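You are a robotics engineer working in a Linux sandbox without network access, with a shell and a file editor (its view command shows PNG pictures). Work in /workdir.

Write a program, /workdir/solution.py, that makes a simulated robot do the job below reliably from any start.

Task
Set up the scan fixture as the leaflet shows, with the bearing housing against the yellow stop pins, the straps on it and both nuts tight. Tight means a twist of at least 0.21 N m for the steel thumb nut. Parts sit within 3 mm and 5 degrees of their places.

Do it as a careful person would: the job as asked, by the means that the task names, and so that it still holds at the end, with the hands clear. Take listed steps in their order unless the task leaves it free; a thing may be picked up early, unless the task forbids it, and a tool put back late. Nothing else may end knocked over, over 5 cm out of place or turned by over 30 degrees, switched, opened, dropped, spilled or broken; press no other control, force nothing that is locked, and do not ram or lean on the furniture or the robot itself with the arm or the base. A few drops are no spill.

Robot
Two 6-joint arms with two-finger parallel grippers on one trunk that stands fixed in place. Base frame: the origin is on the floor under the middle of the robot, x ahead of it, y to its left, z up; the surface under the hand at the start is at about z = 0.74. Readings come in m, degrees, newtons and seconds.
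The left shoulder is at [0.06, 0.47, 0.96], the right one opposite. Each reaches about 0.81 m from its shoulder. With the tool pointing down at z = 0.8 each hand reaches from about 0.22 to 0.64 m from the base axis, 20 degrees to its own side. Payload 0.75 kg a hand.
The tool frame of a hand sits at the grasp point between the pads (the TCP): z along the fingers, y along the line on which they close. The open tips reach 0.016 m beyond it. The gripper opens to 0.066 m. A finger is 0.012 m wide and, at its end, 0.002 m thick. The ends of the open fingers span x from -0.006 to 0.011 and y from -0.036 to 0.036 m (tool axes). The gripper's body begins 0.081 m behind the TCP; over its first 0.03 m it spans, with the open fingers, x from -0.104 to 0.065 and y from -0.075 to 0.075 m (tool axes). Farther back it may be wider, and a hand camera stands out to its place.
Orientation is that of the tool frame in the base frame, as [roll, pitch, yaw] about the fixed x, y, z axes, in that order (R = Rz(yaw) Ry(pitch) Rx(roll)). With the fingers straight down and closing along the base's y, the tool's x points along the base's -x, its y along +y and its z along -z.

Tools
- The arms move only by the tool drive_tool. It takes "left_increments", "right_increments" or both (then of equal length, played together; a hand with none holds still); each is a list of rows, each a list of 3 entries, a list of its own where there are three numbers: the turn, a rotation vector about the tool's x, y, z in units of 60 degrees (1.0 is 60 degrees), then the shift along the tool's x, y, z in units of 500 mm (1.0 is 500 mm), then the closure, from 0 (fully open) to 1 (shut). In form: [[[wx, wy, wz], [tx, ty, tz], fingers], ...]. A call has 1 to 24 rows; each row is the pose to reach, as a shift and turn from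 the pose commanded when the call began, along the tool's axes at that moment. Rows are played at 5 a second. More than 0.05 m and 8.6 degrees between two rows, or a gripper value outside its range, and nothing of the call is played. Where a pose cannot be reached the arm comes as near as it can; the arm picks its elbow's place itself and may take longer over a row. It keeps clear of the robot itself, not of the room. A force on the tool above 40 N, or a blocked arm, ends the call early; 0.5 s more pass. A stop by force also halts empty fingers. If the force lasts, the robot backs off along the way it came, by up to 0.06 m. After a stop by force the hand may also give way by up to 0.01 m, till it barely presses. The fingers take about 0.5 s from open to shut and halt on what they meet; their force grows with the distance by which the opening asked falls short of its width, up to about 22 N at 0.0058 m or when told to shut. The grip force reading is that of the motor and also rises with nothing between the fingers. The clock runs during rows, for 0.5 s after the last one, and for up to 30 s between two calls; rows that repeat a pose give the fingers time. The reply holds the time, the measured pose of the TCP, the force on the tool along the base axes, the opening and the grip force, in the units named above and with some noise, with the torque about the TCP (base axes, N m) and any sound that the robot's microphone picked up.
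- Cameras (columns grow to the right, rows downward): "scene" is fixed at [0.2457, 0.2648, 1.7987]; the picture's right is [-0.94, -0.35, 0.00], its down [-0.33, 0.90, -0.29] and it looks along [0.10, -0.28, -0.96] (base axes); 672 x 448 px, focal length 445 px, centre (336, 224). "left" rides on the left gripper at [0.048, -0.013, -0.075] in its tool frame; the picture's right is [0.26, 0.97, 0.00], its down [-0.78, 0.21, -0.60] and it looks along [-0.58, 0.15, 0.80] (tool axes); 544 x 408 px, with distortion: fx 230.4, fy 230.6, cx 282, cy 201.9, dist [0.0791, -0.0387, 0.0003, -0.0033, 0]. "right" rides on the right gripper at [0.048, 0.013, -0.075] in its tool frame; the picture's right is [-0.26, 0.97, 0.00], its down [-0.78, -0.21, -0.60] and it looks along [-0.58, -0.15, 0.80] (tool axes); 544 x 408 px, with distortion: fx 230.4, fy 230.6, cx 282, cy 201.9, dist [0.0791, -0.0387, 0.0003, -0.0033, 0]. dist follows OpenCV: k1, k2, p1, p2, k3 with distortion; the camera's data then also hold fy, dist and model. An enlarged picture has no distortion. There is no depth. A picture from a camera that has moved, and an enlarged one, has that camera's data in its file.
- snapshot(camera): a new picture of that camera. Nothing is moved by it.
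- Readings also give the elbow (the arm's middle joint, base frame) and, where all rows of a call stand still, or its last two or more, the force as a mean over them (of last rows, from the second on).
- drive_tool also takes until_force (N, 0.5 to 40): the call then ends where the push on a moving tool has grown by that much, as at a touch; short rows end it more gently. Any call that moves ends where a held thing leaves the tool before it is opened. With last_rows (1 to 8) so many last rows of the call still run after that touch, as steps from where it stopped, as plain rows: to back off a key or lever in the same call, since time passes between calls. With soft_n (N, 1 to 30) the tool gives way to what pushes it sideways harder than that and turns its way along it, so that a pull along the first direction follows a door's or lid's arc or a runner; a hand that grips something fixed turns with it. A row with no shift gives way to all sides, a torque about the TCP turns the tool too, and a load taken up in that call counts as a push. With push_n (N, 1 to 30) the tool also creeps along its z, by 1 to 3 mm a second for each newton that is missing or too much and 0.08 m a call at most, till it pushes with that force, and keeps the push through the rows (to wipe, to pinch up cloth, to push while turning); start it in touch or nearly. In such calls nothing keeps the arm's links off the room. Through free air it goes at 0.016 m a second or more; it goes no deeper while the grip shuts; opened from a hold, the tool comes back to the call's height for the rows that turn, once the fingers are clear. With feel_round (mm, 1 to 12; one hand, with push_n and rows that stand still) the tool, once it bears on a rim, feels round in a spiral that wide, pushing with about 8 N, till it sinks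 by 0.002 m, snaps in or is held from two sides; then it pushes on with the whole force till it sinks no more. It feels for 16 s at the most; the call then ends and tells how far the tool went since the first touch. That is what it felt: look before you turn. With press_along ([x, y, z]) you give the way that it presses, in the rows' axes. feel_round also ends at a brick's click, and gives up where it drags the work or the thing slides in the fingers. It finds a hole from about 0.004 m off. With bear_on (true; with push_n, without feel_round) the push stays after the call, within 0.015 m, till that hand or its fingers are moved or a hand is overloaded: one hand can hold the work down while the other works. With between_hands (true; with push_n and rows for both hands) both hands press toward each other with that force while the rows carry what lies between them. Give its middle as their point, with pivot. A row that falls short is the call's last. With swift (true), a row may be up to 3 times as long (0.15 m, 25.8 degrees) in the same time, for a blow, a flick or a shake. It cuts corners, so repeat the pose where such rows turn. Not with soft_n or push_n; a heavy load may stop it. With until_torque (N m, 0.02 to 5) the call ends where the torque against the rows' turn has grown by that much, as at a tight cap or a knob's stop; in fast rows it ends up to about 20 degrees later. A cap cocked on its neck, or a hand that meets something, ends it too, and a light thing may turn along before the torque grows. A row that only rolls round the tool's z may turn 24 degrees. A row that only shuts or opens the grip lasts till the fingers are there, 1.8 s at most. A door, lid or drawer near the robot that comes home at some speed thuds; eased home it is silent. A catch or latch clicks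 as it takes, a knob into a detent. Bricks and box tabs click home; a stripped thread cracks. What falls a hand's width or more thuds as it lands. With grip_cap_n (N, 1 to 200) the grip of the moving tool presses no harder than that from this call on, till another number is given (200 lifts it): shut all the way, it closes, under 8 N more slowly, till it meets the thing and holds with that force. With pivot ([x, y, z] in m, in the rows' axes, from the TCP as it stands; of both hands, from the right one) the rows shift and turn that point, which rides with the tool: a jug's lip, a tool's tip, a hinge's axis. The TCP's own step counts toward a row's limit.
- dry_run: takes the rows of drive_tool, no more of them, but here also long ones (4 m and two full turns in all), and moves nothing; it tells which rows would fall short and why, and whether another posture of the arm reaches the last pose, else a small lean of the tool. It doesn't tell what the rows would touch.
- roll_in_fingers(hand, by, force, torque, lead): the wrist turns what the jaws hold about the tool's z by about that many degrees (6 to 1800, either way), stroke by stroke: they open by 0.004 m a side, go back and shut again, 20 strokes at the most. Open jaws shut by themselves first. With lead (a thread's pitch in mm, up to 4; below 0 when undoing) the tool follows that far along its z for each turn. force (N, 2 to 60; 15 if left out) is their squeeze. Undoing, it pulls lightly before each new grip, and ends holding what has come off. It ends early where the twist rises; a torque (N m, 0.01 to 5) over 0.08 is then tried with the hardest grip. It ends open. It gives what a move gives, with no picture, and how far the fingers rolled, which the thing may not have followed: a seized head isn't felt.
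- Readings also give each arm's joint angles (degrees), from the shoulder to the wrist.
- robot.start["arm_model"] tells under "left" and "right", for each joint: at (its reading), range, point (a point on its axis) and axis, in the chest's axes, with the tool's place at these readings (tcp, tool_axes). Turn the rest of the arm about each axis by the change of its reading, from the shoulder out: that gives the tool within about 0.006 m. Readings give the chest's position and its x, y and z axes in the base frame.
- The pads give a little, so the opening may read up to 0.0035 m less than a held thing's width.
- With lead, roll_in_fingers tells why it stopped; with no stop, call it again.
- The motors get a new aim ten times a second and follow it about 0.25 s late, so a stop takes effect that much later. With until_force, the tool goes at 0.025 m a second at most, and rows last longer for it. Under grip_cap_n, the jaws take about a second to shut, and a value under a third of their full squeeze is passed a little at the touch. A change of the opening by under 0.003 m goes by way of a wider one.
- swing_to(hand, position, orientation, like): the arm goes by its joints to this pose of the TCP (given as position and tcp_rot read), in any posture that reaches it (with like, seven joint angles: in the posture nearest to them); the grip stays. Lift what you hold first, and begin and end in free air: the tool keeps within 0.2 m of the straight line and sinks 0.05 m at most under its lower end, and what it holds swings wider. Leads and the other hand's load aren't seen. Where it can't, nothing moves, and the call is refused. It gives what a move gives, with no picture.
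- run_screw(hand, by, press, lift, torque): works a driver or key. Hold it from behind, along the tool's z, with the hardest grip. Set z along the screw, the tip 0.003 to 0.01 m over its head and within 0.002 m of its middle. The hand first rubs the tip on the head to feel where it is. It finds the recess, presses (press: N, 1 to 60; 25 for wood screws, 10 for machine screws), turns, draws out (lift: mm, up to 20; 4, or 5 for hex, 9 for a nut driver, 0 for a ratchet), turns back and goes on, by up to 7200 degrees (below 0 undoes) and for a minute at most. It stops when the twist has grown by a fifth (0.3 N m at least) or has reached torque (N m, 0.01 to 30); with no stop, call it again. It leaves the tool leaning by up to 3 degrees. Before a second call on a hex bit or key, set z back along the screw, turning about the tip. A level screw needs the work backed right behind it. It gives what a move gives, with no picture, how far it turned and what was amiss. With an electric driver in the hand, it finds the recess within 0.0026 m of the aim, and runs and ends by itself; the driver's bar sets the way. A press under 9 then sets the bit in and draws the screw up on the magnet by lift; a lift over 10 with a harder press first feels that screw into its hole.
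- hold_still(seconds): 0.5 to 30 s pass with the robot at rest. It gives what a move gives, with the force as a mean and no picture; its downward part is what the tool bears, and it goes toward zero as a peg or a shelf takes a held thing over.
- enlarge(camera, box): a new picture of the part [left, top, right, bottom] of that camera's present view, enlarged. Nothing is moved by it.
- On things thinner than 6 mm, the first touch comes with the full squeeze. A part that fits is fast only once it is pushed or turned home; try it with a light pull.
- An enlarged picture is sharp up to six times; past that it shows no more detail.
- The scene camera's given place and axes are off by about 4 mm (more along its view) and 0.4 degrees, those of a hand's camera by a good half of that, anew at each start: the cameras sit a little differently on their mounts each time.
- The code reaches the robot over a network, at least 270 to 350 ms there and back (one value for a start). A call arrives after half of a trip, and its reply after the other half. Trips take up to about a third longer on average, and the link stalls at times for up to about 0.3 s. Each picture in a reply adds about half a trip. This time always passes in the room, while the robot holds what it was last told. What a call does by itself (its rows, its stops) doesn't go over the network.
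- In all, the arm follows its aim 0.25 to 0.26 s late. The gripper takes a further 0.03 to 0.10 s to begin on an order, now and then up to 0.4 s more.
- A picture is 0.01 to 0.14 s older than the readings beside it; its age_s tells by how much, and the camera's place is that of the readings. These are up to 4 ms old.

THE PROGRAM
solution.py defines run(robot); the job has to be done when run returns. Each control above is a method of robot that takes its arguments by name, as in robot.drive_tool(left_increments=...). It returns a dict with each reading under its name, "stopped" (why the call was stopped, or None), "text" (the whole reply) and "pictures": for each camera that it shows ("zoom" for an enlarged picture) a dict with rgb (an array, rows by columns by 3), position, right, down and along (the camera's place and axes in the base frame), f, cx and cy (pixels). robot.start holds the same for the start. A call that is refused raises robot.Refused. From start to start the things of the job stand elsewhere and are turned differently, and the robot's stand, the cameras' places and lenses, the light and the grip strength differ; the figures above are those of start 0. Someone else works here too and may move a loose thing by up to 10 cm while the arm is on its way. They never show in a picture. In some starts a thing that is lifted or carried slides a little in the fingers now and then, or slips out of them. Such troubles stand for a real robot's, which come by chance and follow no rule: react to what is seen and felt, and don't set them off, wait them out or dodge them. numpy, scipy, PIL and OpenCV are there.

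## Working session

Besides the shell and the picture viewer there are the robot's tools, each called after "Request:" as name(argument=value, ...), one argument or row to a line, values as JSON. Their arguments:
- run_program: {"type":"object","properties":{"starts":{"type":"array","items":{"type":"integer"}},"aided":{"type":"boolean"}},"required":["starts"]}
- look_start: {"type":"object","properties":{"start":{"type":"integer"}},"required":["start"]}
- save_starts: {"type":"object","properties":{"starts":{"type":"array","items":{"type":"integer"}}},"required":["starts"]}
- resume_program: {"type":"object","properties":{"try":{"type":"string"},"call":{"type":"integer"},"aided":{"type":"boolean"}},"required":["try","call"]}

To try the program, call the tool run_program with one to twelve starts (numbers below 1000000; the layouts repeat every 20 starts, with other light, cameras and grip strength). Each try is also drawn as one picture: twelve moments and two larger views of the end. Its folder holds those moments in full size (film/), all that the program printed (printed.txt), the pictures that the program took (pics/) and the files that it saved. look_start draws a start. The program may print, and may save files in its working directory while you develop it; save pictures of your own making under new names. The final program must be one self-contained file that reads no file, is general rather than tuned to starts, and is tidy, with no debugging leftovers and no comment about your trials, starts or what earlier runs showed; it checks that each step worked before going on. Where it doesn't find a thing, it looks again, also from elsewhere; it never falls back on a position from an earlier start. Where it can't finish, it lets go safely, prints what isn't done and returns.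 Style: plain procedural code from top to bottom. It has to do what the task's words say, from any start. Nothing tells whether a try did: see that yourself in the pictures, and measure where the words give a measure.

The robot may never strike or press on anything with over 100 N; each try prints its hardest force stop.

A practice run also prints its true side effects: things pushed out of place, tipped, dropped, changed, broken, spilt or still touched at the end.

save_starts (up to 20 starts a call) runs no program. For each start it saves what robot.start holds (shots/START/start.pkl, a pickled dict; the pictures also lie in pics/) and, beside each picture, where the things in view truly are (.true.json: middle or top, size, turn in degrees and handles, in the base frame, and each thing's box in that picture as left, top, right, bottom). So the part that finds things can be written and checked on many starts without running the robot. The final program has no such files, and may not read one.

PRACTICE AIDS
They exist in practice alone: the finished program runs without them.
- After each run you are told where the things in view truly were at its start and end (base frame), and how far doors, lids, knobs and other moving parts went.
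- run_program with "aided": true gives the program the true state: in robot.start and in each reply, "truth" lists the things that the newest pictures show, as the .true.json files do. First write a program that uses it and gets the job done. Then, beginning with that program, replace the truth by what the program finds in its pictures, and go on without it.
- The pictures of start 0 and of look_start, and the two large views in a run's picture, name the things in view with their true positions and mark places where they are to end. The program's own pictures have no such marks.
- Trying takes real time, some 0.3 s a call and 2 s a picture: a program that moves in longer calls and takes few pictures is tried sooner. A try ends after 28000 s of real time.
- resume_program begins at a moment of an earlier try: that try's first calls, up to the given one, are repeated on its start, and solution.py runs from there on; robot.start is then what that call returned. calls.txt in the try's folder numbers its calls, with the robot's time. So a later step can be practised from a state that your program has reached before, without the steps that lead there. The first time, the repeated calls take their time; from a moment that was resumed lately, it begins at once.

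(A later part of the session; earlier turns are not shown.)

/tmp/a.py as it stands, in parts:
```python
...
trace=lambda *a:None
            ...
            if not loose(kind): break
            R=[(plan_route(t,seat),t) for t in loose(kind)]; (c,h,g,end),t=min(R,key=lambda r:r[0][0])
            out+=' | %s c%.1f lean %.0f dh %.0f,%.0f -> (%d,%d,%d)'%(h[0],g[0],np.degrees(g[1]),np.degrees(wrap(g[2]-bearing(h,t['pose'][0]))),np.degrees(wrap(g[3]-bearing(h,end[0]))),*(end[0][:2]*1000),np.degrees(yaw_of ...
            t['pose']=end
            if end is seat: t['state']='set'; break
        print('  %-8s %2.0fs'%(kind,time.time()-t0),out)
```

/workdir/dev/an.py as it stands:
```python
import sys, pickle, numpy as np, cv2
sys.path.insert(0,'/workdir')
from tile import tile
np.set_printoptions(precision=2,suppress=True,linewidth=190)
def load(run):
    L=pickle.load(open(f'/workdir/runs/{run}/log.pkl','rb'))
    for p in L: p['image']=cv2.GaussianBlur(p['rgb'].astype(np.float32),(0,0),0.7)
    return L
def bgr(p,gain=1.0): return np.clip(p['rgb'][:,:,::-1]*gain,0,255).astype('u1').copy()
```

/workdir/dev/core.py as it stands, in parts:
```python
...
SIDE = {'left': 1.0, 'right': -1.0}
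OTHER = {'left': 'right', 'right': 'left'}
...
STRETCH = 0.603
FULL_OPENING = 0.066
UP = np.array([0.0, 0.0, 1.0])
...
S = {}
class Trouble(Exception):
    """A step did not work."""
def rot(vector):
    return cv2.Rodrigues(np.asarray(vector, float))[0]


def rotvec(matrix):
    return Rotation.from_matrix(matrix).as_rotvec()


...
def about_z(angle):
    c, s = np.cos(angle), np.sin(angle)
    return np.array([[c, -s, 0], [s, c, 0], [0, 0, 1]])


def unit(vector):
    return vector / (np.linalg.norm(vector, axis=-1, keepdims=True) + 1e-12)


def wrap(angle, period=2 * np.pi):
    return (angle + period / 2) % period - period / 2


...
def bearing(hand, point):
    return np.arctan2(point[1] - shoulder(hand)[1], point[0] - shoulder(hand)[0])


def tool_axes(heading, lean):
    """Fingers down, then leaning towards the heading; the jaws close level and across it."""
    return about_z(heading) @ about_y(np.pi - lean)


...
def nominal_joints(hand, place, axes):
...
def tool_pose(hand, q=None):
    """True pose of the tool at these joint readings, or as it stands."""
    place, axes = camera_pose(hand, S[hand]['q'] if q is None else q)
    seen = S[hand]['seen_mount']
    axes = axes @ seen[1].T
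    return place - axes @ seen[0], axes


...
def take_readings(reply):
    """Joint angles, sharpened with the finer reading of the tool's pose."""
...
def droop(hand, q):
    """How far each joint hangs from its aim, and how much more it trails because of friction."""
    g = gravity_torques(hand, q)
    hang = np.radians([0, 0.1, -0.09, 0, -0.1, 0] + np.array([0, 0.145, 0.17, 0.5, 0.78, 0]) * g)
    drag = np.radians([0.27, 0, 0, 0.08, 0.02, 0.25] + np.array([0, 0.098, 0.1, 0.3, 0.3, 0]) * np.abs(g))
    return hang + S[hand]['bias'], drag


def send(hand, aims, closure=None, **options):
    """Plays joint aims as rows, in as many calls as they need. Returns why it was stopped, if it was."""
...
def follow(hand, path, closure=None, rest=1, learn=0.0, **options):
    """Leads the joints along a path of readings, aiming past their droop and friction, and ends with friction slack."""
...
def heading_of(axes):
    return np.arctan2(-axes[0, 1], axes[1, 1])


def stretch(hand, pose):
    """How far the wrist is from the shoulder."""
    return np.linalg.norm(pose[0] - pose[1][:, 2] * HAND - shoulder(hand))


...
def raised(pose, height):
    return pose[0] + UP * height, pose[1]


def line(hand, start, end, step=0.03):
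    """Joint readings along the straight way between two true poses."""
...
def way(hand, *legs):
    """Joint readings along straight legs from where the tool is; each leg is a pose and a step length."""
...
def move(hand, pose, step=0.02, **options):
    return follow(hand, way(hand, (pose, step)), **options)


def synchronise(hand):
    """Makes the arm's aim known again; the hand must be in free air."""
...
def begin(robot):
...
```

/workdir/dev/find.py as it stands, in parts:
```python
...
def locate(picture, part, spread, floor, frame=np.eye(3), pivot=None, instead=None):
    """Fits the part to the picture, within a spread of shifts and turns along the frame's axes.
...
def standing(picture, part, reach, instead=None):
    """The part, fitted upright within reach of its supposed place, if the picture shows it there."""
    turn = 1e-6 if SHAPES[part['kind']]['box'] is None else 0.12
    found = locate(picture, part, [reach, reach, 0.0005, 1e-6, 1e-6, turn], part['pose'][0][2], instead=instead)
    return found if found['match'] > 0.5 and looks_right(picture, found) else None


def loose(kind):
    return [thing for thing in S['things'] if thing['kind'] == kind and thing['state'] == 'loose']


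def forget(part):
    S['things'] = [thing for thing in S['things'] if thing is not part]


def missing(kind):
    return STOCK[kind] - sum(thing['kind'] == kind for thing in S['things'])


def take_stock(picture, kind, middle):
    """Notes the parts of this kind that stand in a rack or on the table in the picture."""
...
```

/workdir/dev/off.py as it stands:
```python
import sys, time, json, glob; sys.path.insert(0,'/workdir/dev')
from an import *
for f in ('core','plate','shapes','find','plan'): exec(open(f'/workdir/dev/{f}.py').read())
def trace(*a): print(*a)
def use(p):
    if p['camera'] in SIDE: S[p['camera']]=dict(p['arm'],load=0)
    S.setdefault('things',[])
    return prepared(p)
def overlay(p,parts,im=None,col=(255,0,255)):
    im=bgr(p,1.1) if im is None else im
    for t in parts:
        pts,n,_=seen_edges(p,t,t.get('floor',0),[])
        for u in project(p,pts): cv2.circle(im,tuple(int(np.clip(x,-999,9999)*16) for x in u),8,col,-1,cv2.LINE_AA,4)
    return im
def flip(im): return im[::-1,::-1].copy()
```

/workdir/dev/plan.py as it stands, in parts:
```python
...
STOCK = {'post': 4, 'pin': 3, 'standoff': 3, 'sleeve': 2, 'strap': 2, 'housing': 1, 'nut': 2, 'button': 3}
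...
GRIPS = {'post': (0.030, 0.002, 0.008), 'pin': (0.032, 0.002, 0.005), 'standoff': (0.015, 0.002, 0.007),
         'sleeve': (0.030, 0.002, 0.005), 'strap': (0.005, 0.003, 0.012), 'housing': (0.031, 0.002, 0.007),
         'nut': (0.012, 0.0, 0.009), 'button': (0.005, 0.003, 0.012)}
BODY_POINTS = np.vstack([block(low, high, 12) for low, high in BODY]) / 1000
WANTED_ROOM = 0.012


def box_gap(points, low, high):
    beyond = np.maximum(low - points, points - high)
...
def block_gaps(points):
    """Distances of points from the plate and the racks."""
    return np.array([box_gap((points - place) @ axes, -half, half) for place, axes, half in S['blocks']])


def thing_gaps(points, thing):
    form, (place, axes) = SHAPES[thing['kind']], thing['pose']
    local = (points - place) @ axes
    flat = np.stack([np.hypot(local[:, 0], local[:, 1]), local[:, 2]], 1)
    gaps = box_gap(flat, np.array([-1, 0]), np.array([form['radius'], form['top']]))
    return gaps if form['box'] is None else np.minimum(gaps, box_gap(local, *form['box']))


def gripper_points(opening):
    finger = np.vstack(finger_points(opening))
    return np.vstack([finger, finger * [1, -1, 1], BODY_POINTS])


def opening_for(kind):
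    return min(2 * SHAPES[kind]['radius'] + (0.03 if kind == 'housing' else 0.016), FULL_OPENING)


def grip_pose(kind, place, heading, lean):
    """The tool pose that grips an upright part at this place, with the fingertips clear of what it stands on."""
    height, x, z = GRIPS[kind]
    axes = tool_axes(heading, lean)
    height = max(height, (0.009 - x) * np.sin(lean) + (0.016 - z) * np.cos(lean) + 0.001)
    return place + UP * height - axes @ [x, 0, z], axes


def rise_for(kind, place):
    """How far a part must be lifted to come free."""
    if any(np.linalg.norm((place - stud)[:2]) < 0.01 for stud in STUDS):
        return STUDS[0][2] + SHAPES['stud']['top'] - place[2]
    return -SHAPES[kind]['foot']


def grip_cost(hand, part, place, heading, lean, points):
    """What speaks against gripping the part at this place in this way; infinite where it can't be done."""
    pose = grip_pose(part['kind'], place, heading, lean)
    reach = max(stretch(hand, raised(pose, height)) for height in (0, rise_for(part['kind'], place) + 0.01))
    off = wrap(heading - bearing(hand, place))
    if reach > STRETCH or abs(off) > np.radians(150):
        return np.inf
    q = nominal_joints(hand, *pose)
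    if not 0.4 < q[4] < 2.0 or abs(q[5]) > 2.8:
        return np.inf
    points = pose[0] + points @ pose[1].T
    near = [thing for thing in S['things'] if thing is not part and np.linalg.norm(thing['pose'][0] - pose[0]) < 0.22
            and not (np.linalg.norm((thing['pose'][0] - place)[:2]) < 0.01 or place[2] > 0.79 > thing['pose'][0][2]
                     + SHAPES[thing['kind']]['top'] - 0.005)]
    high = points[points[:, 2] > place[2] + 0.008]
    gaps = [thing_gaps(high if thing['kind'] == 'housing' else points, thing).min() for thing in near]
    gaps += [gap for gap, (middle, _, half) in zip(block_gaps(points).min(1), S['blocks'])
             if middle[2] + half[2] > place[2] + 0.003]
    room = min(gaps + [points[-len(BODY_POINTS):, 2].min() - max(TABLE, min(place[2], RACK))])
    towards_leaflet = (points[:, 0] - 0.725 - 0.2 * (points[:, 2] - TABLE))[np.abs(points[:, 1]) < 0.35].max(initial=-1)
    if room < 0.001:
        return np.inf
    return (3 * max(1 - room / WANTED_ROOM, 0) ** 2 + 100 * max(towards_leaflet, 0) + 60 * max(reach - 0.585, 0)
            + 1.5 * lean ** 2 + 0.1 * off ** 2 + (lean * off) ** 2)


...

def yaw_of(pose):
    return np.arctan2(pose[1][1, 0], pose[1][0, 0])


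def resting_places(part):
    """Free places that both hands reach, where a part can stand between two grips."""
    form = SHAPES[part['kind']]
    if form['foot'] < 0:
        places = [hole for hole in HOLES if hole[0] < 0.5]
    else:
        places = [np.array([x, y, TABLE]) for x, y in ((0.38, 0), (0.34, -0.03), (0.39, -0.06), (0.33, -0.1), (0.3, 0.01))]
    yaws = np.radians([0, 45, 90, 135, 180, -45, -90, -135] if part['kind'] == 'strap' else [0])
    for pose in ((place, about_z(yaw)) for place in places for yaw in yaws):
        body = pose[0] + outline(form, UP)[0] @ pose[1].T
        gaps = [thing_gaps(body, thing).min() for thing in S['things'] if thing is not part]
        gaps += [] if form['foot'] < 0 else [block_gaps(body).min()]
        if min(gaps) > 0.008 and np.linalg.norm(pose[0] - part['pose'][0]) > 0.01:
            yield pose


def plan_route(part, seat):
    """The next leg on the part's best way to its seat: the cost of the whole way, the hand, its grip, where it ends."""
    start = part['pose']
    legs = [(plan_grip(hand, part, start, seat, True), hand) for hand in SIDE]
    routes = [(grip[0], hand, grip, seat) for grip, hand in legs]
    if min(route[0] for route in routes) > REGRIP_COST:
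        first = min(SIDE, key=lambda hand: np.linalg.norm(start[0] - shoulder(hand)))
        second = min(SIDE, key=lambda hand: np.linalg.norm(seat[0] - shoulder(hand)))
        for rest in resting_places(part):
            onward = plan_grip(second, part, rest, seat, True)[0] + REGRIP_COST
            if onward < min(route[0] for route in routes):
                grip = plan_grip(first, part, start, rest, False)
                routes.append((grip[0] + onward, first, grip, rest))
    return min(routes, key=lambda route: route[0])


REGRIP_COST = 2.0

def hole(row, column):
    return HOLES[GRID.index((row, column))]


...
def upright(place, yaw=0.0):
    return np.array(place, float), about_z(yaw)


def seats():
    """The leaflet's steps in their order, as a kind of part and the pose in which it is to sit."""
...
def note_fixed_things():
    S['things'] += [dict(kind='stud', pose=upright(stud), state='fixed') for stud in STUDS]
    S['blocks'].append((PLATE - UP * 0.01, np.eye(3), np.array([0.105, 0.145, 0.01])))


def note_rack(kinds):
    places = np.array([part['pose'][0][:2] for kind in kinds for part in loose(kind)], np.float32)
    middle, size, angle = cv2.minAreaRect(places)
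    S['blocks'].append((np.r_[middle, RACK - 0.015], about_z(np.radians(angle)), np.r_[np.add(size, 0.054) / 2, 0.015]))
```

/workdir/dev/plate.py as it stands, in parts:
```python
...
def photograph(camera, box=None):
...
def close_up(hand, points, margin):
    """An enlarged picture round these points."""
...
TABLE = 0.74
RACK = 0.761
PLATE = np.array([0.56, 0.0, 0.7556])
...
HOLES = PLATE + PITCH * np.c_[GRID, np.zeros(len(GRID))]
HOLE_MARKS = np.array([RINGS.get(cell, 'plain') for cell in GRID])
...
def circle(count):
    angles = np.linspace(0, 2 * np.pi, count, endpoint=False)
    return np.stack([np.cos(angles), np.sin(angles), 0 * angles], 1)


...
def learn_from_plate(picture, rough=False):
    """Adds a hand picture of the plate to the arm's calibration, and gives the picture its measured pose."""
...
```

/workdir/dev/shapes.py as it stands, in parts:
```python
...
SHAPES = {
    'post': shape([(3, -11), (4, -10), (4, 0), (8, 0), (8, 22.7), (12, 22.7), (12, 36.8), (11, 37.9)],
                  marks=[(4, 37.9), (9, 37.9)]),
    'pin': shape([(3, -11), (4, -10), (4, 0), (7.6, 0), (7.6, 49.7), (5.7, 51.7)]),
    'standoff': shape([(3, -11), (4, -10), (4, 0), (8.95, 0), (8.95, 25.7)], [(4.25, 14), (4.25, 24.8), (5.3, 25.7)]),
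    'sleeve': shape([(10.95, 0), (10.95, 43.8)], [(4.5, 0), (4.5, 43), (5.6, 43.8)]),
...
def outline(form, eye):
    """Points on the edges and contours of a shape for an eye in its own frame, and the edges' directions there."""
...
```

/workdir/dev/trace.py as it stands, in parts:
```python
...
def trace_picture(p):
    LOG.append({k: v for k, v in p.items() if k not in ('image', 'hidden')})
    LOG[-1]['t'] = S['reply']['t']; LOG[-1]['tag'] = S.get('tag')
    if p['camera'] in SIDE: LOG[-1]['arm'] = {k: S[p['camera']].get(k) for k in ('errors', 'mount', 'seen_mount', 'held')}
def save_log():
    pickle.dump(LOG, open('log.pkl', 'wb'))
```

```bash
cd /workdir && python - <<'E'
s=open('dev/plan.py').read()
a=s.index('def grip_cost('); b=s.index('def yaw_of(')
s=s[:a]+'''def grip_cost(hand, part, place, heading, lean, points, bound):
    """What speaks against gripping the part at this place in this way; infinite if it can't be done within the bound."""
    pose = grip_pose(part['kind'], place, heading, lean)
    reach = max(stretch(hand, raised(pose, height)) for height in (0, rise_for(part['kind'], place) + 0.01))
    off = wrap(heading - bearing(hand, place))
    cost = 60 * max(reach - 0.585, 0) + 1.5 * lean ** 2 + 0.1 * off ** 2 + (lean * off) ** 2
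    if reach > STRETCH or abs(off) > np.radians(150) or cost > bound:
        return np.inf
    q = nominal_joints(hand, *pose)
    if not 0.4 < q[4] < 2.0 or abs(q[5]) > 2.8:
        return np.inf
    points = pose[0] + points @ pose[1].T
    cost += 100 * (points[:, 0] - 0.725 - 0.2 * (points[:, 2] - TABLE))[np.abs(points[:, 1]) < 0.35].max(initial=0)
    room = points[-len(BODY_POINTS):, 2].min() - RACK
    points = points[points[:, 2] < CLEAR_HEIGHT]
    for thing in S['things']:
        if thing is not part and 0.01 < np.linalg.norm((thing['pose'][0] - place)[:2]) < 0.22:
            beside = thing['kind'] == 'housing' and place[2] > thing['pose'][0][2] + 0.003
            room = thing_gaps(points + UP * WANTED_ROOM * beside, thing).min(initial=room)
    if place[2] < PLATE[2] - 0.003:
        room = block_gaps(points).min(initial=room)
    return cost + 3 * max(1 - room / WANTED_ROOM, 0) ** 2 if room > 0.001 else np.inf


def plan_grip(hand, part, start, end, final, bound=np.inf):
    """The best way for one hand to take a part from one upright pose to another: cost, lean and both headings."""
    kind = part['kind']
    points = gripper_points(opening_for(kind))
    fan = np.radians(sorted(range(-90, 91, 10), key=abs))

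    def cheapest(place, lean, limit):
        found = (np.inf, 0)
        for heading in bearing(hand, place) + fan:
            found = min(found, (grip_cost(hand, part, place, heading, lean, points, min(limit, found[0])), heading))
        return found

    best = (np.inf, 0, 0, 0)
    for lean in np.radians([0, 1.5, 3] if kind == 'nut' and final else np.arange(0, 46, 3)):
        limit = min(best[0], bound) - 1.5 * lean ** 2
        if SHAPES[kind]['box'] is None:
            put = cheapest(end[0], lean, limit)
            take = cheapest(start[0], lean, limit) if put[0] < limit else put
            best = min(best, (take[0] + put[0], lean, take[1], put[1]))
            continue
        choices = [(heading, 0) for heading in bearing(hand, start[0]) + fan]
        if kind == 'strap':
            askew = np.radians([0, 10, -10, 20, -20] + [30, -30, 40, -40] * (not final))
            choices = [(yaw_of(start) + flip + angle, 4 * angle ** 2) for angle in askew for flip in (0, np.pi)]
        for heading, cost in choices:
            onward = heading + yaw_of(end) - yaw_of(start)
            for place, facing in ((end[0], onward), (start[0], heading)):
                cost += grip_cost(hand, part, place, facing, lean, points, min(best[0], bound) - cost)
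            best = min(best, (cost, lean, heading, onward))
    return best


'''+s[b:]
a=s.index('def plan_route('); b=s.index('def hole(')
s=s[:a]+'''def plan_route(parts, seat):
    """The next leg on the best way of one of these parts to the seat: the part, the hand, its grip and where it ends."""
    best = (np.inf, None, None, None, None)
    for part in parts:
        end = seat
        if part['kind'] == 'housing':
            end = upright(seat[0], np.round(yaw_of(part['pose']) / (np.pi / 2)) * np.pi / 2)
        for hand in SIDE:
            grip = plan_grip(hand, part, part['pose'], end, True, best[0])
            best = min(best, (grip[0], part, hand, grip, end), key=lambda route: route[0])
    if best[0] > REGRIP_COST:
        for rest in resting_places(parts[0]):
            onward = plan_grip(nearest_hand(seat), parts[0], rest, seat, True, best[0] - REGRIP_COST)[0] + REGRIP_COST
            for part in (part for part in parts if onward < best[0] - 0.1):
                hand = nearest_hand(part['pose'])
                grip = plan_grip(hand, part, part['pose'], rest, False, best[0] - onward)
                best = min(best, (grip[0] + onward, part, hand, grip, rest), key=lambda route: route[0])
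    return best[1:] if np.isfinite(best[0]) else None


def nearest_hand(pose):
    return 'left' if pose[0][1] >= 0 else 'right'


'''+s[b:]
s=s.replace("WANTED_ROOM = 0.012\n","WANTED_ROOM = 0.012\nREGRIP_COST = 2.0\nCLEAR_HEIGHT = 0.85\n")
s=s.replace("places = [hole for hole in HOLES if hole[0] < 0.5]","places = HOLES[(HOLES[:, 0] < 0.5) & ((HOLE_MARKS == 'plain') | (part['kind'] == 'post'))]")
open('dev/plan.py','w').write(s)
E
cat > dev/act.py <<'E'


# ---------------------------------------------------------------- going about and looking

CALIBRATION_VIEWS = ((0.44, 0.12, 0.92, 0, 0), (0.50, 0.12, 0.89, -25, 3), (0.54, 0.03, 0.89, 0, 32),
                     (0.60, 0.12, 0.89, -10, 28), (0.42, 0.03, 0.88, 40, 10), (0.45, 0.28, 0.90, -30, 10))
SURVEY_SPOTS = {'left': ((0.40, 0.21), (0.50, 0.27), (0.62, 0.28), (0.40, 0.34), (0.46, 0.12), (0.55, 0.42), (0.32, 0.1)),
                'right': ((0.38, -0.26), (0.50, -0.26), (0.62, -0.24), (0.57, -0.40), (0.66, -0.14), (0.70, -0.34),
                          (0.43, -0.42), (0.44, -0.14), (0.30, -0.33), (0.34, -0.05))}
SUPPLIES = {'left': ('standoff', 'button', 'housing'), 'right': ('post', 'pin', 'sleeve', 'strap', 'nut')}


def held_pose(hand):
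    place, axes = tool_pose(hand)
    return place + axes @ S[hand]['grip'][0], axes @ S[hand]['grip'][1]


def note_grip(hand, pose):
    place, axes = tool_pose(hand)
    S[hand]['grip'] = (pose[0] - place) @ axes, axes.T @ pose[1]
    S[hand]['held']['pose'] = pose


def body_of(part):
    return part['pose'][0] + outline(SHAPES[part['kind']], UP)[0] @ part['pose'][1].T


def above_all(hand, pose):
    """The pose, raised until the hand and what it holds clear everything on the table."""
    points = gripper_points(FULL_OPENING)
    if S[hand]['held']:
        offset, axes = S[hand]['grip']
        points = np.vstack([points, body_of(dict(S[hand]['held'], pose=(offset, axes)))])
    return raised(pose, max(CLEAR_HEIGHT - pose[0][2] - (points @ pose[1].T)[:, 2].min(), 0))


def travel(hand, pose, opening=None):
    """Takes the hand up, across and down to a pose, with the other hand out of the way."""
    if not S[OTHER[hand]]['home']:
        go_home(OTHER[hand])
    fly(hand, pose, opening)
    S[hand]['home'] = False


def fly(hand, pose, opening=None):
    arm = S[hand]
    for _ in range(3):
        if not arm['synced']:
            move(hand, above_all(hand, tool_pose(hand)))
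            synchronise(hand)
        if opening is not None and abs(arm['opening'] - opening) > 0.002 and tool_pose(hand)[0][2] < CLEAR_HEIGHT:
            move(hand, above_all(hand, tool_pose(hand)))
        legs = (above_all(hand, tool_pose(hand)), 0.02), (above_all(hand, pose), 0.04), (pose, 0.015)
        if not follow(hand, way(hand, *legs), None if opening is None else 1 - opening / FULL_OPENING, learn=0.3):
            return
    raise Trouble('the %s arm is blocked' % hand)


def go_home(hand):
    fly(hand, (np.array([0.3, 0.42 * SIDE[hand], 1.0]), tool_axes(0, 0)))
    S[hand]['home'] = True


def calibrate(hand):
    side = SIDE[hand]
    for x, y, z, turn, lean in CALIBRATION_VIEWS * 2:
        place = np.array([x, y * side, z])
        travel(hand, (place, tool_axes(bearing(hand, place) + np.radians(turn) * side, np.radians(lean))))
        learn_from_plate(photograph(hand), rough=True)
        if len(S[hand]['views']) == len(CALIBRATION_VIEWS):
            return
    if len(S[hand]['views']) < 3:
        raise Trouble('the %s camera does not find the hole plate' % hand)


def look_over(hand, spot, kinds, turn=0.0):
    """Looks down on a spot of the table and takes stock of these kinds of part round it."""
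    spot = np.r_[spot[:2], RACK]
    offset, axes = S[hand]['mount']
    ray = axes @ unit(np.array([0, -0.4, 1]))
    for lean in np.radians(np.arange(-12, 45, 2)):
        tool = tool_axes(bearing(hand, spot) + turn, lean)
        pose = spot - tool @ (offset + ray * 0.26), tool
        if stretch(hand, pose) < 0.595:
            break
    travel(hand, pose, FULL_OPENING)
    for box in ([0, 0, 300, 225], [244, 0, 544, 225], [130, 110, 430, 335]):
        picture = photograph(hand, box)
        for kind in kinds:
            if kind != 'housing':
                take_stock(picture, kind, spot)
    if 'housing' in kinds:
        take_stock(photograph(hand), 'housing', spot)


def survey(hand, kinds):
    """Looks over one side of the table until all parts of these kinds are found."""
    for turn in (0, 0.5, -0.5):
        for spot in SURVEY_SPOTS[hand]:
            if not any(missing(kind) for kind in kinds):
                return
            look_over(hand, spot, SUPPLIES[hand], turn)


# ---------------------------------------------------------------- taking and setting parts

def settle(hand, pose, across, height, tries=3):
    """Corrects the tool's place until it is within these distances, across and in height."""
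    for _ in range(tries):
        miss = tool_pose(hand)[0] - pose[0]
        trace('   miss', miss * 1000)
        if np.hypot(*miss[:2]) < across and abs(miss[2]) < height:
            return
        move(hand, pose, 0.004, learn=0.4)


def grips(hand, kind):
    """Whether the jaws stand as they do with such a part between them."""
    return -0.0045 < S[hand]['opening'] - 2 * SHAPES[kind]['radius'] < 0.003


def take(hand, part, lean, heading):
    """Looks at the part from close by, grips it and lifts it free."""
    kind, arm = part['kind'], S[hand]
    form, (place, axes) = SHAPES[kind], part['pose']
    pose = grip_pose(kind, place, heading, lean)
    travel(hand, raised(pose, max(form['top'] + place[2] + 0.028 - pose[0][2], 0.035)), opening_for(kind))
    found = standing(close_up(hand, body_of(part), 0.012), part, 0.008)
    if not found:
        trace('not there', kind)
        forget(part)
        return False
    trace('take', hand, kind, 'lean %.0f' % np.degrees(lean), 'moved', (found['pose'][0] - place) * 1000, round(found['match'], 2))
    heading += yaw_of(found['pose']) - yaw_of(part['pose'])
    part.update(found)
    pose = grip_pose(kind, part['pose'][0], heading, lean)
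    follow(hand, way(hand, (raised(pose, 0.02), 0.01), (pose, 0.005)), learn=0.4)
    settle(hand, pose, 0.0018, 0.0013)
    send(hand, [arm['aim']], 1.0)
    trace('   shut', arm['opening'] * 1000, (tool_pose(hand)[0] - pose[0]) * 1000)
    if not grips(hand, kind):
        release(hand, kind)
        return False
    arm.update(held=part, load=0.4 * (kind == 'housing'))
    note_grip(hand, part['pose'])
    move(hand, raised(tool_pose(hand), rise_for(kind, part['pose'][0]) + 0.012), 0.005)
    return True


def release(hand, kind, rise=0.04):
    """Lets go without a jerk and lifts the hand straight off."""
    pose = tool_pose(hand)
    S[hand].update(held=None, load=0.0)
    follow(hand, [S[hand]['q']], 1 - opening_for(kind) / FULL_OPENING, rest=3)
    move(hand, raised(pose, rise), 0.008)


def look_at_held(hand):
    """Measures how the part sits in the fingers. Returns whether it is there."""
    part = S[hand]['held']
    if not grips(hand, part['kind']):
        return False
    part['pose'] = held_pose(hand)
    picture = close_up(hand, body_of(part), 0.006)
    place, axes = tool_pose(hand)
    pivot = place + axes[:, 2] * GRIPS[part['kind']][2]
    swivel = 0.003 if SHAPES[part['kind']]['box'] is None else 0.15
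    level = about_z(heading_of(axes))
    for slide, tilt in ((0.003, 0.08), (0.009, 0.4)):
        found = locate(picture, part, [slide, 0.002, slide, 0.01, tilt, swivel], 0, level, pivot)
        trace('   in hand', (found['pose'][0] - part['pose'][0]) @ level * 1000,
              np.degrees(rotvec(found['pose'][1] @ part['pose'][1].T) @ level), round(found['match'], 2))
        if found['match'] > 0.5:
            note_grip(hand, found['pose'])
            break
    return True


def tool_for(hand, pose, lean, heading):
    """The tool pose that gives the held part this upright pose."""
    offset, axes = S[hand]['grip']
    tool = tool_axes(heading, lean)
    tool = rot(np.cross(tool @ axes[:, 2], UP)) @ tool
    if SHAPES[S[hand]['held']['kind']]['box'] is not None:
        tool = about_z(yaw_of(pose) - yaw_of((None, tool @ axes))) @ tool
    return pose[0] - tool @ offset, tool


def bring_over(hand, pose, lean, heading):
    """Carries the held part to a little above the pose and measures its grip there."""
    travel(hand, tool_for(hand, raised(pose, 0.012), lean, heading))
    if block_gaps(pose[0][None] - UP * 0.1 * (pose[0][2] > RACK))[0, 0] < 0.1 and S[hand]['held']['kind'] != 'housing':
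        learn_from_plate(photograph(hand))
    return look_at_held(hand)


def thread(hand, seat, lean, heading, depth=0.006):
    """Feeds the held part into its hole or over its stud. Returns whether it has gone in."""
    entry = raised(seat, rise_for(S[hand]['held']['kind'], seat[0]))
    shifts = [np.zeros(3)] * 3 + list(circle(6)[[0, 3, 1, 4, 2, 5]] * 0.0012)
    for attempt, shift in enumerate(shifts):
        if attempt in (2, 5):
            move(hand, tool_for(hand, raised(entry, 0.005), lean, heading), 0.003)
            if not look_at_held(hand):
                return False
        pose = tool_for(hand, (entry[0] + shift, entry[1]), lean, heading)
        move(hand, raised(pose, 0.004), 0.003, learn=0.4)
        settle(hand, raised(pose, 0.004), 0.0009, 0.003, 2)
        move(hand, raised(pose, -depth), 0.0015)
        miss = held_pose(hand)[0] - entry[0]
        trace('   fed', miss * 1000, S['reply'][hand + '_ft_force'])
        if miss[2] < -0.0025:
            return True
    return False


def press_home(hand, seat, lean, heading):
    """Pushes the held part down on its seat. Returns whether it has come to rest there."""
    for press in (0.005, 0.009, 0.014):
        place = held_pose(hand)[0]
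        pose = tool_for(hand, (np.r_[(place[:2] + seat[0][:2]) / 2, seat[0][2]], seat[1]), lean, heading)
        follow(hand, way(hand, (raised(pose, 0.004), 0.005), (raised(pose, -press), 0.003)) if place[2] > seat[0][2] + 0.005
               else way(hand, (raised(pose, -press), 0.003)), rest=2)
        miss = held_pose(hand)[0] - seat[0]
        trace('   pressed', miss * 1000, S['reply'][hand + '_ft_force'])
        if miss[2] < 0.0012:
            return True
    return False


def inspect(hand, part):
    """Measures a part that has just been let go. Returns how far it is off its pose, and its tilt."""
    picture = close_up(hand, body_of(part), 0.008)
    swivel = 1e-6 if SHAPES[part['kind']]['box'] is None else 0.15
    found = locate(picture, part, [0.003, 0.003, 0.004, 0.05, 0.05, swivel], part['pose'][0][2])
    trace('   sits', (found['pose'][0] - part['pose'][0]) * 1000, np.degrees(rotvec(found['pose'][1] @ part['pose'][1].T)), round(found['match'], 2))
    return found


def set_down(hand, end, lean, heading):
    part = S[hand]['held']
    kind = part['kind']
    rise = rise_for(kind, end[0])
    start = (end[0] - [0.004, 0.004, 0], end[1]) if kind == 'housing' else end
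    if not bring_over(hand, raised(start, rise + 0.02 * (kind == 'housing')), lean, heading):
        raise Trouble('lost the ' + kind)
    if rise > 0 and not thread(hand, end, lean, heading):
        raise Trouble('the %s does not go in' % kind)
    if kind == 'nut' and rise > 0:
        return tighten(hand, end)
    if kind == 'housing':
        pose = tool_for(hand, raised(start, 0.016), lean, heading)
        move(hand, pose, 0.004, learn=0.5)
        settle(hand, pose, 0.0015, 0.003)
    press_home(hand, start, lean, heading)
    if kind == 'housing':
        for push in ([0.005, -0.003, -0.003], [0.005, 0.004, -0.003]):
            move(hand, tool_for(hand, (end[0] + push, end[1]), lean, heading), 0.0015, rest=2)
            trace('   pushed', (held_pose(hand)[0] - end[0]) * 1000, np.degrees(yaw_of(held_pose(hand)) - yaw_of(end)), S['reply'][hand + '_ft_force'])
    release(hand, kind)
    part['pose'] = end
    inspect(hand, part)


def tighten(hand, seat):
    part, arm = S[hand]['held'], S[hand]
    for _ in range(6):
        before = tool_pose(hand)[0]
        reply = S['robot'].roll_in_fingers(hand=hand, by=1800, force=15, torque=0.3, lead=1.25)
        take_readings(reply)
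        trace('   rolled', (tool_pose(hand)[0] - before) * 1000, reply['stopped'], [line for line in reply['text'].split('\n') if not line.startswith(('left_', 'right_', 'chest', 't:'))])
        close_up(hand, body_of(dict(part, pose=seat)), 0.03)
        arm.update(held=None, synced=False, aim=arm['q'] - droop(hand, arm['q'])[0], closure=1 - arm['opening'] / FULL_OPENING)
        if reply['stopped']:
            break
    release(hand, 'nut')
    part['pose'] = seat
    inspect(hand, part)


def fit(kind, seat):
    """Brings a part of this kind to its seat."""
    for _ in range(8):
        if not loose(kind):
            survey('left' if kind in SUPPLIES['left'] else 'right', [kind])
        route = loose(kind) and plan_route(loose(kind), seat)
        if not route:
            raise Trouble('no %s can be found and reached' % kind)
        part, hand, (_, lean, take_heading, put_heading), end = route
        if not take(hand, part, lean, take_heading):
            continue
        set_down(hand, end, lean, put_heading)
        if np.allclose(end[0], seat[0]):
            part['state'] = 'set'
            return
    raise Trouble('the %s could not be set' % kind)
E
cat > dev/e5.py <<'E'
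def run(robot):
    try: main(robot)
    finally: save_log()
def main(robot):
    begin(robot)
    note_fixed_things()
    for hand in SIDE:
        go_home(hand)
    for hand in SIDE:
        calibrate(hand)
        survey(hand, SUPPLIES[hand])
        note_rack(SUPPLIES[hand][:2])
    x = robot.start['truth'][0]['centre'][0]
    kinds = {0.439: ('standoff', 'button', 'housing'), 0.495: ('pin', 'post'), 0.408: ('sleeve', 'strap', 'nut')}.get(x, STOCK)
    for kind, seat in seats():
        S['tag'] = kind
        if kind in kinds:
            try: fit(kind, seat)
            except Trouble as t:
                trace('TROUBLE', t); return
    for hand in SIDE:
        go_home(hand)
E
sed -i "s/ for k in ('errors', 'mount', 'seen_mount', 'held')}/ for k in ('errors', 'mount', 'seen_mount', 'grip')}; LOG[-1]['things'] = [dict(t) for t in S['things']]; LOG[-1]['held'] = [i for i, t in enumerate(S['things']) if t is S[p['camera']]['held']]/" dev/trace.py
cat > dev/build.sh <<'E'
#!/bin/sh
cd /workdir/dev && cat core.py plate.py shapes.py find.py plan.py act.py trace.py "$@" > ../solution.py && python -m py_compile ../solution.py && (python -m pyflakes ../solution.py 2>/dev/null; true)
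E
dev/build.sh e5.py
sed -i 's/R=\[(plan_route(t,seat),t) for t in loose(kind)\]; (c,h,g,end),t=min(R,key=lambda r:r\[0\]\[0\])/t,h,g,end=plan_route(loose(kind),seat)/; s/if end is seat:/if np.allclose(end[0],seat[0]):/' /tmp/a.py; cp /tmp/a.py dev/plantest.py; python dev/plantest.py 2 | cut -c1-130
```

```text
start 2 10s {}
  standoff  0s  | r c1.7 lean 42 dh -10,-10 -> (600,0,0)
  standoff  0s  | l c1.0 lean 30 dh 40,0 -> (520,-40,0)
  standoff  0s  | l c0.4 lean 15 dh 0,30 -> (520,40,0)
  button    0s  | r c1.4 lean 39 dh 0,0 -> (600,0,0)
  button    0s  | l c1.0 lean 30 dh -40,0 -> (520,-40,0)
  button    0s  | l c0.3 lean 15 dh -30,10 -> (520,40,0)
  pin       0s  | r c0.0 lean 3 dh 0,-10 -> (480,-80,0) | l c1.9 lean 42 dh -10,-10 -> (640,40,0)
  pin       0s  | r c0.0 lean 6 dh 0,0 -> (480,-40,0) | l c0.6 lean 24 dh 0,0 -> (600,80,0)
  pin       0s  | r c2.4 lean 45 dh -20,10 -> (640,-40,0)
  sleeve    0s  | r c0.0 lean 0 dh 0,0 -> (380,0,0) | l c0.0 lean 6 dh 0,0 -> (520,100,0)
  sleeve    0s  | r c0.1 lean 12 dh 0,0 -> (520,-100,0)
  housing   0s  | l c1.1 lean 33 dh -20,20 -> (560,0,90)
  strap     2s  | r c0.1 lean 0 dh 30,34 -> (380,0,-90) | l c0.2 lean 6 dh -34,-51 -> (520,100,-90)
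  strap     1s  | r c2.2 lean 27 dh -51,71 -> (520,-100,90)
  nut       0s  | r c0.0 lean 0 dh 0,0 -> (380,0,0) | l c0.1 lean 3 dh 0,0 -> (520,100,0)
  nut       0s  | r c0.9 lean 30 dh -10,-20 -> (380,0,0) | r c0.1 lean 3 dh 0,0 -> (520,-100,0)
  post      0s  | l c2.7 lean 45 dh 0,-20 -> (640,120,0)
  post      0s  | r c2.3 lean 42 dh 20,-10 -> (480,120,0)
  post      0s  | r c0.9 lean 27 dh -40,0 -> (640,-120,0)
  post      0s  | r c0.0 lean 0 dh 0,0 -> (480,-120,0)<string>:110: RuntimeWarning: invalid value encountered in scalar subtract
```

```bash
cd /workdir && sed -i "s/    if block_gaps(pose\[0\]\[None\] - UP \* 0.1 \* (pose\[0\]\[2\] > RACK))\[0, 0\] < 0.1 and S\[hand\]\['held'\]\['kind'\] != 'housing':/    if S[hand]['held']['kind'] != 'housing':/" dev/act.py && sed -i "s/                cost += grip_cost(hand, part, place, facing, lean, points, min(best\[0\], bound) - cost)/                if np.isfinite(cost):\n                    cost += grip_cost(hand, part, place, facing, lean, points, min(best[0], bound) - cost)/" dev/plan.py && dev/build.sh e5.py
```

```text
(no output)
```

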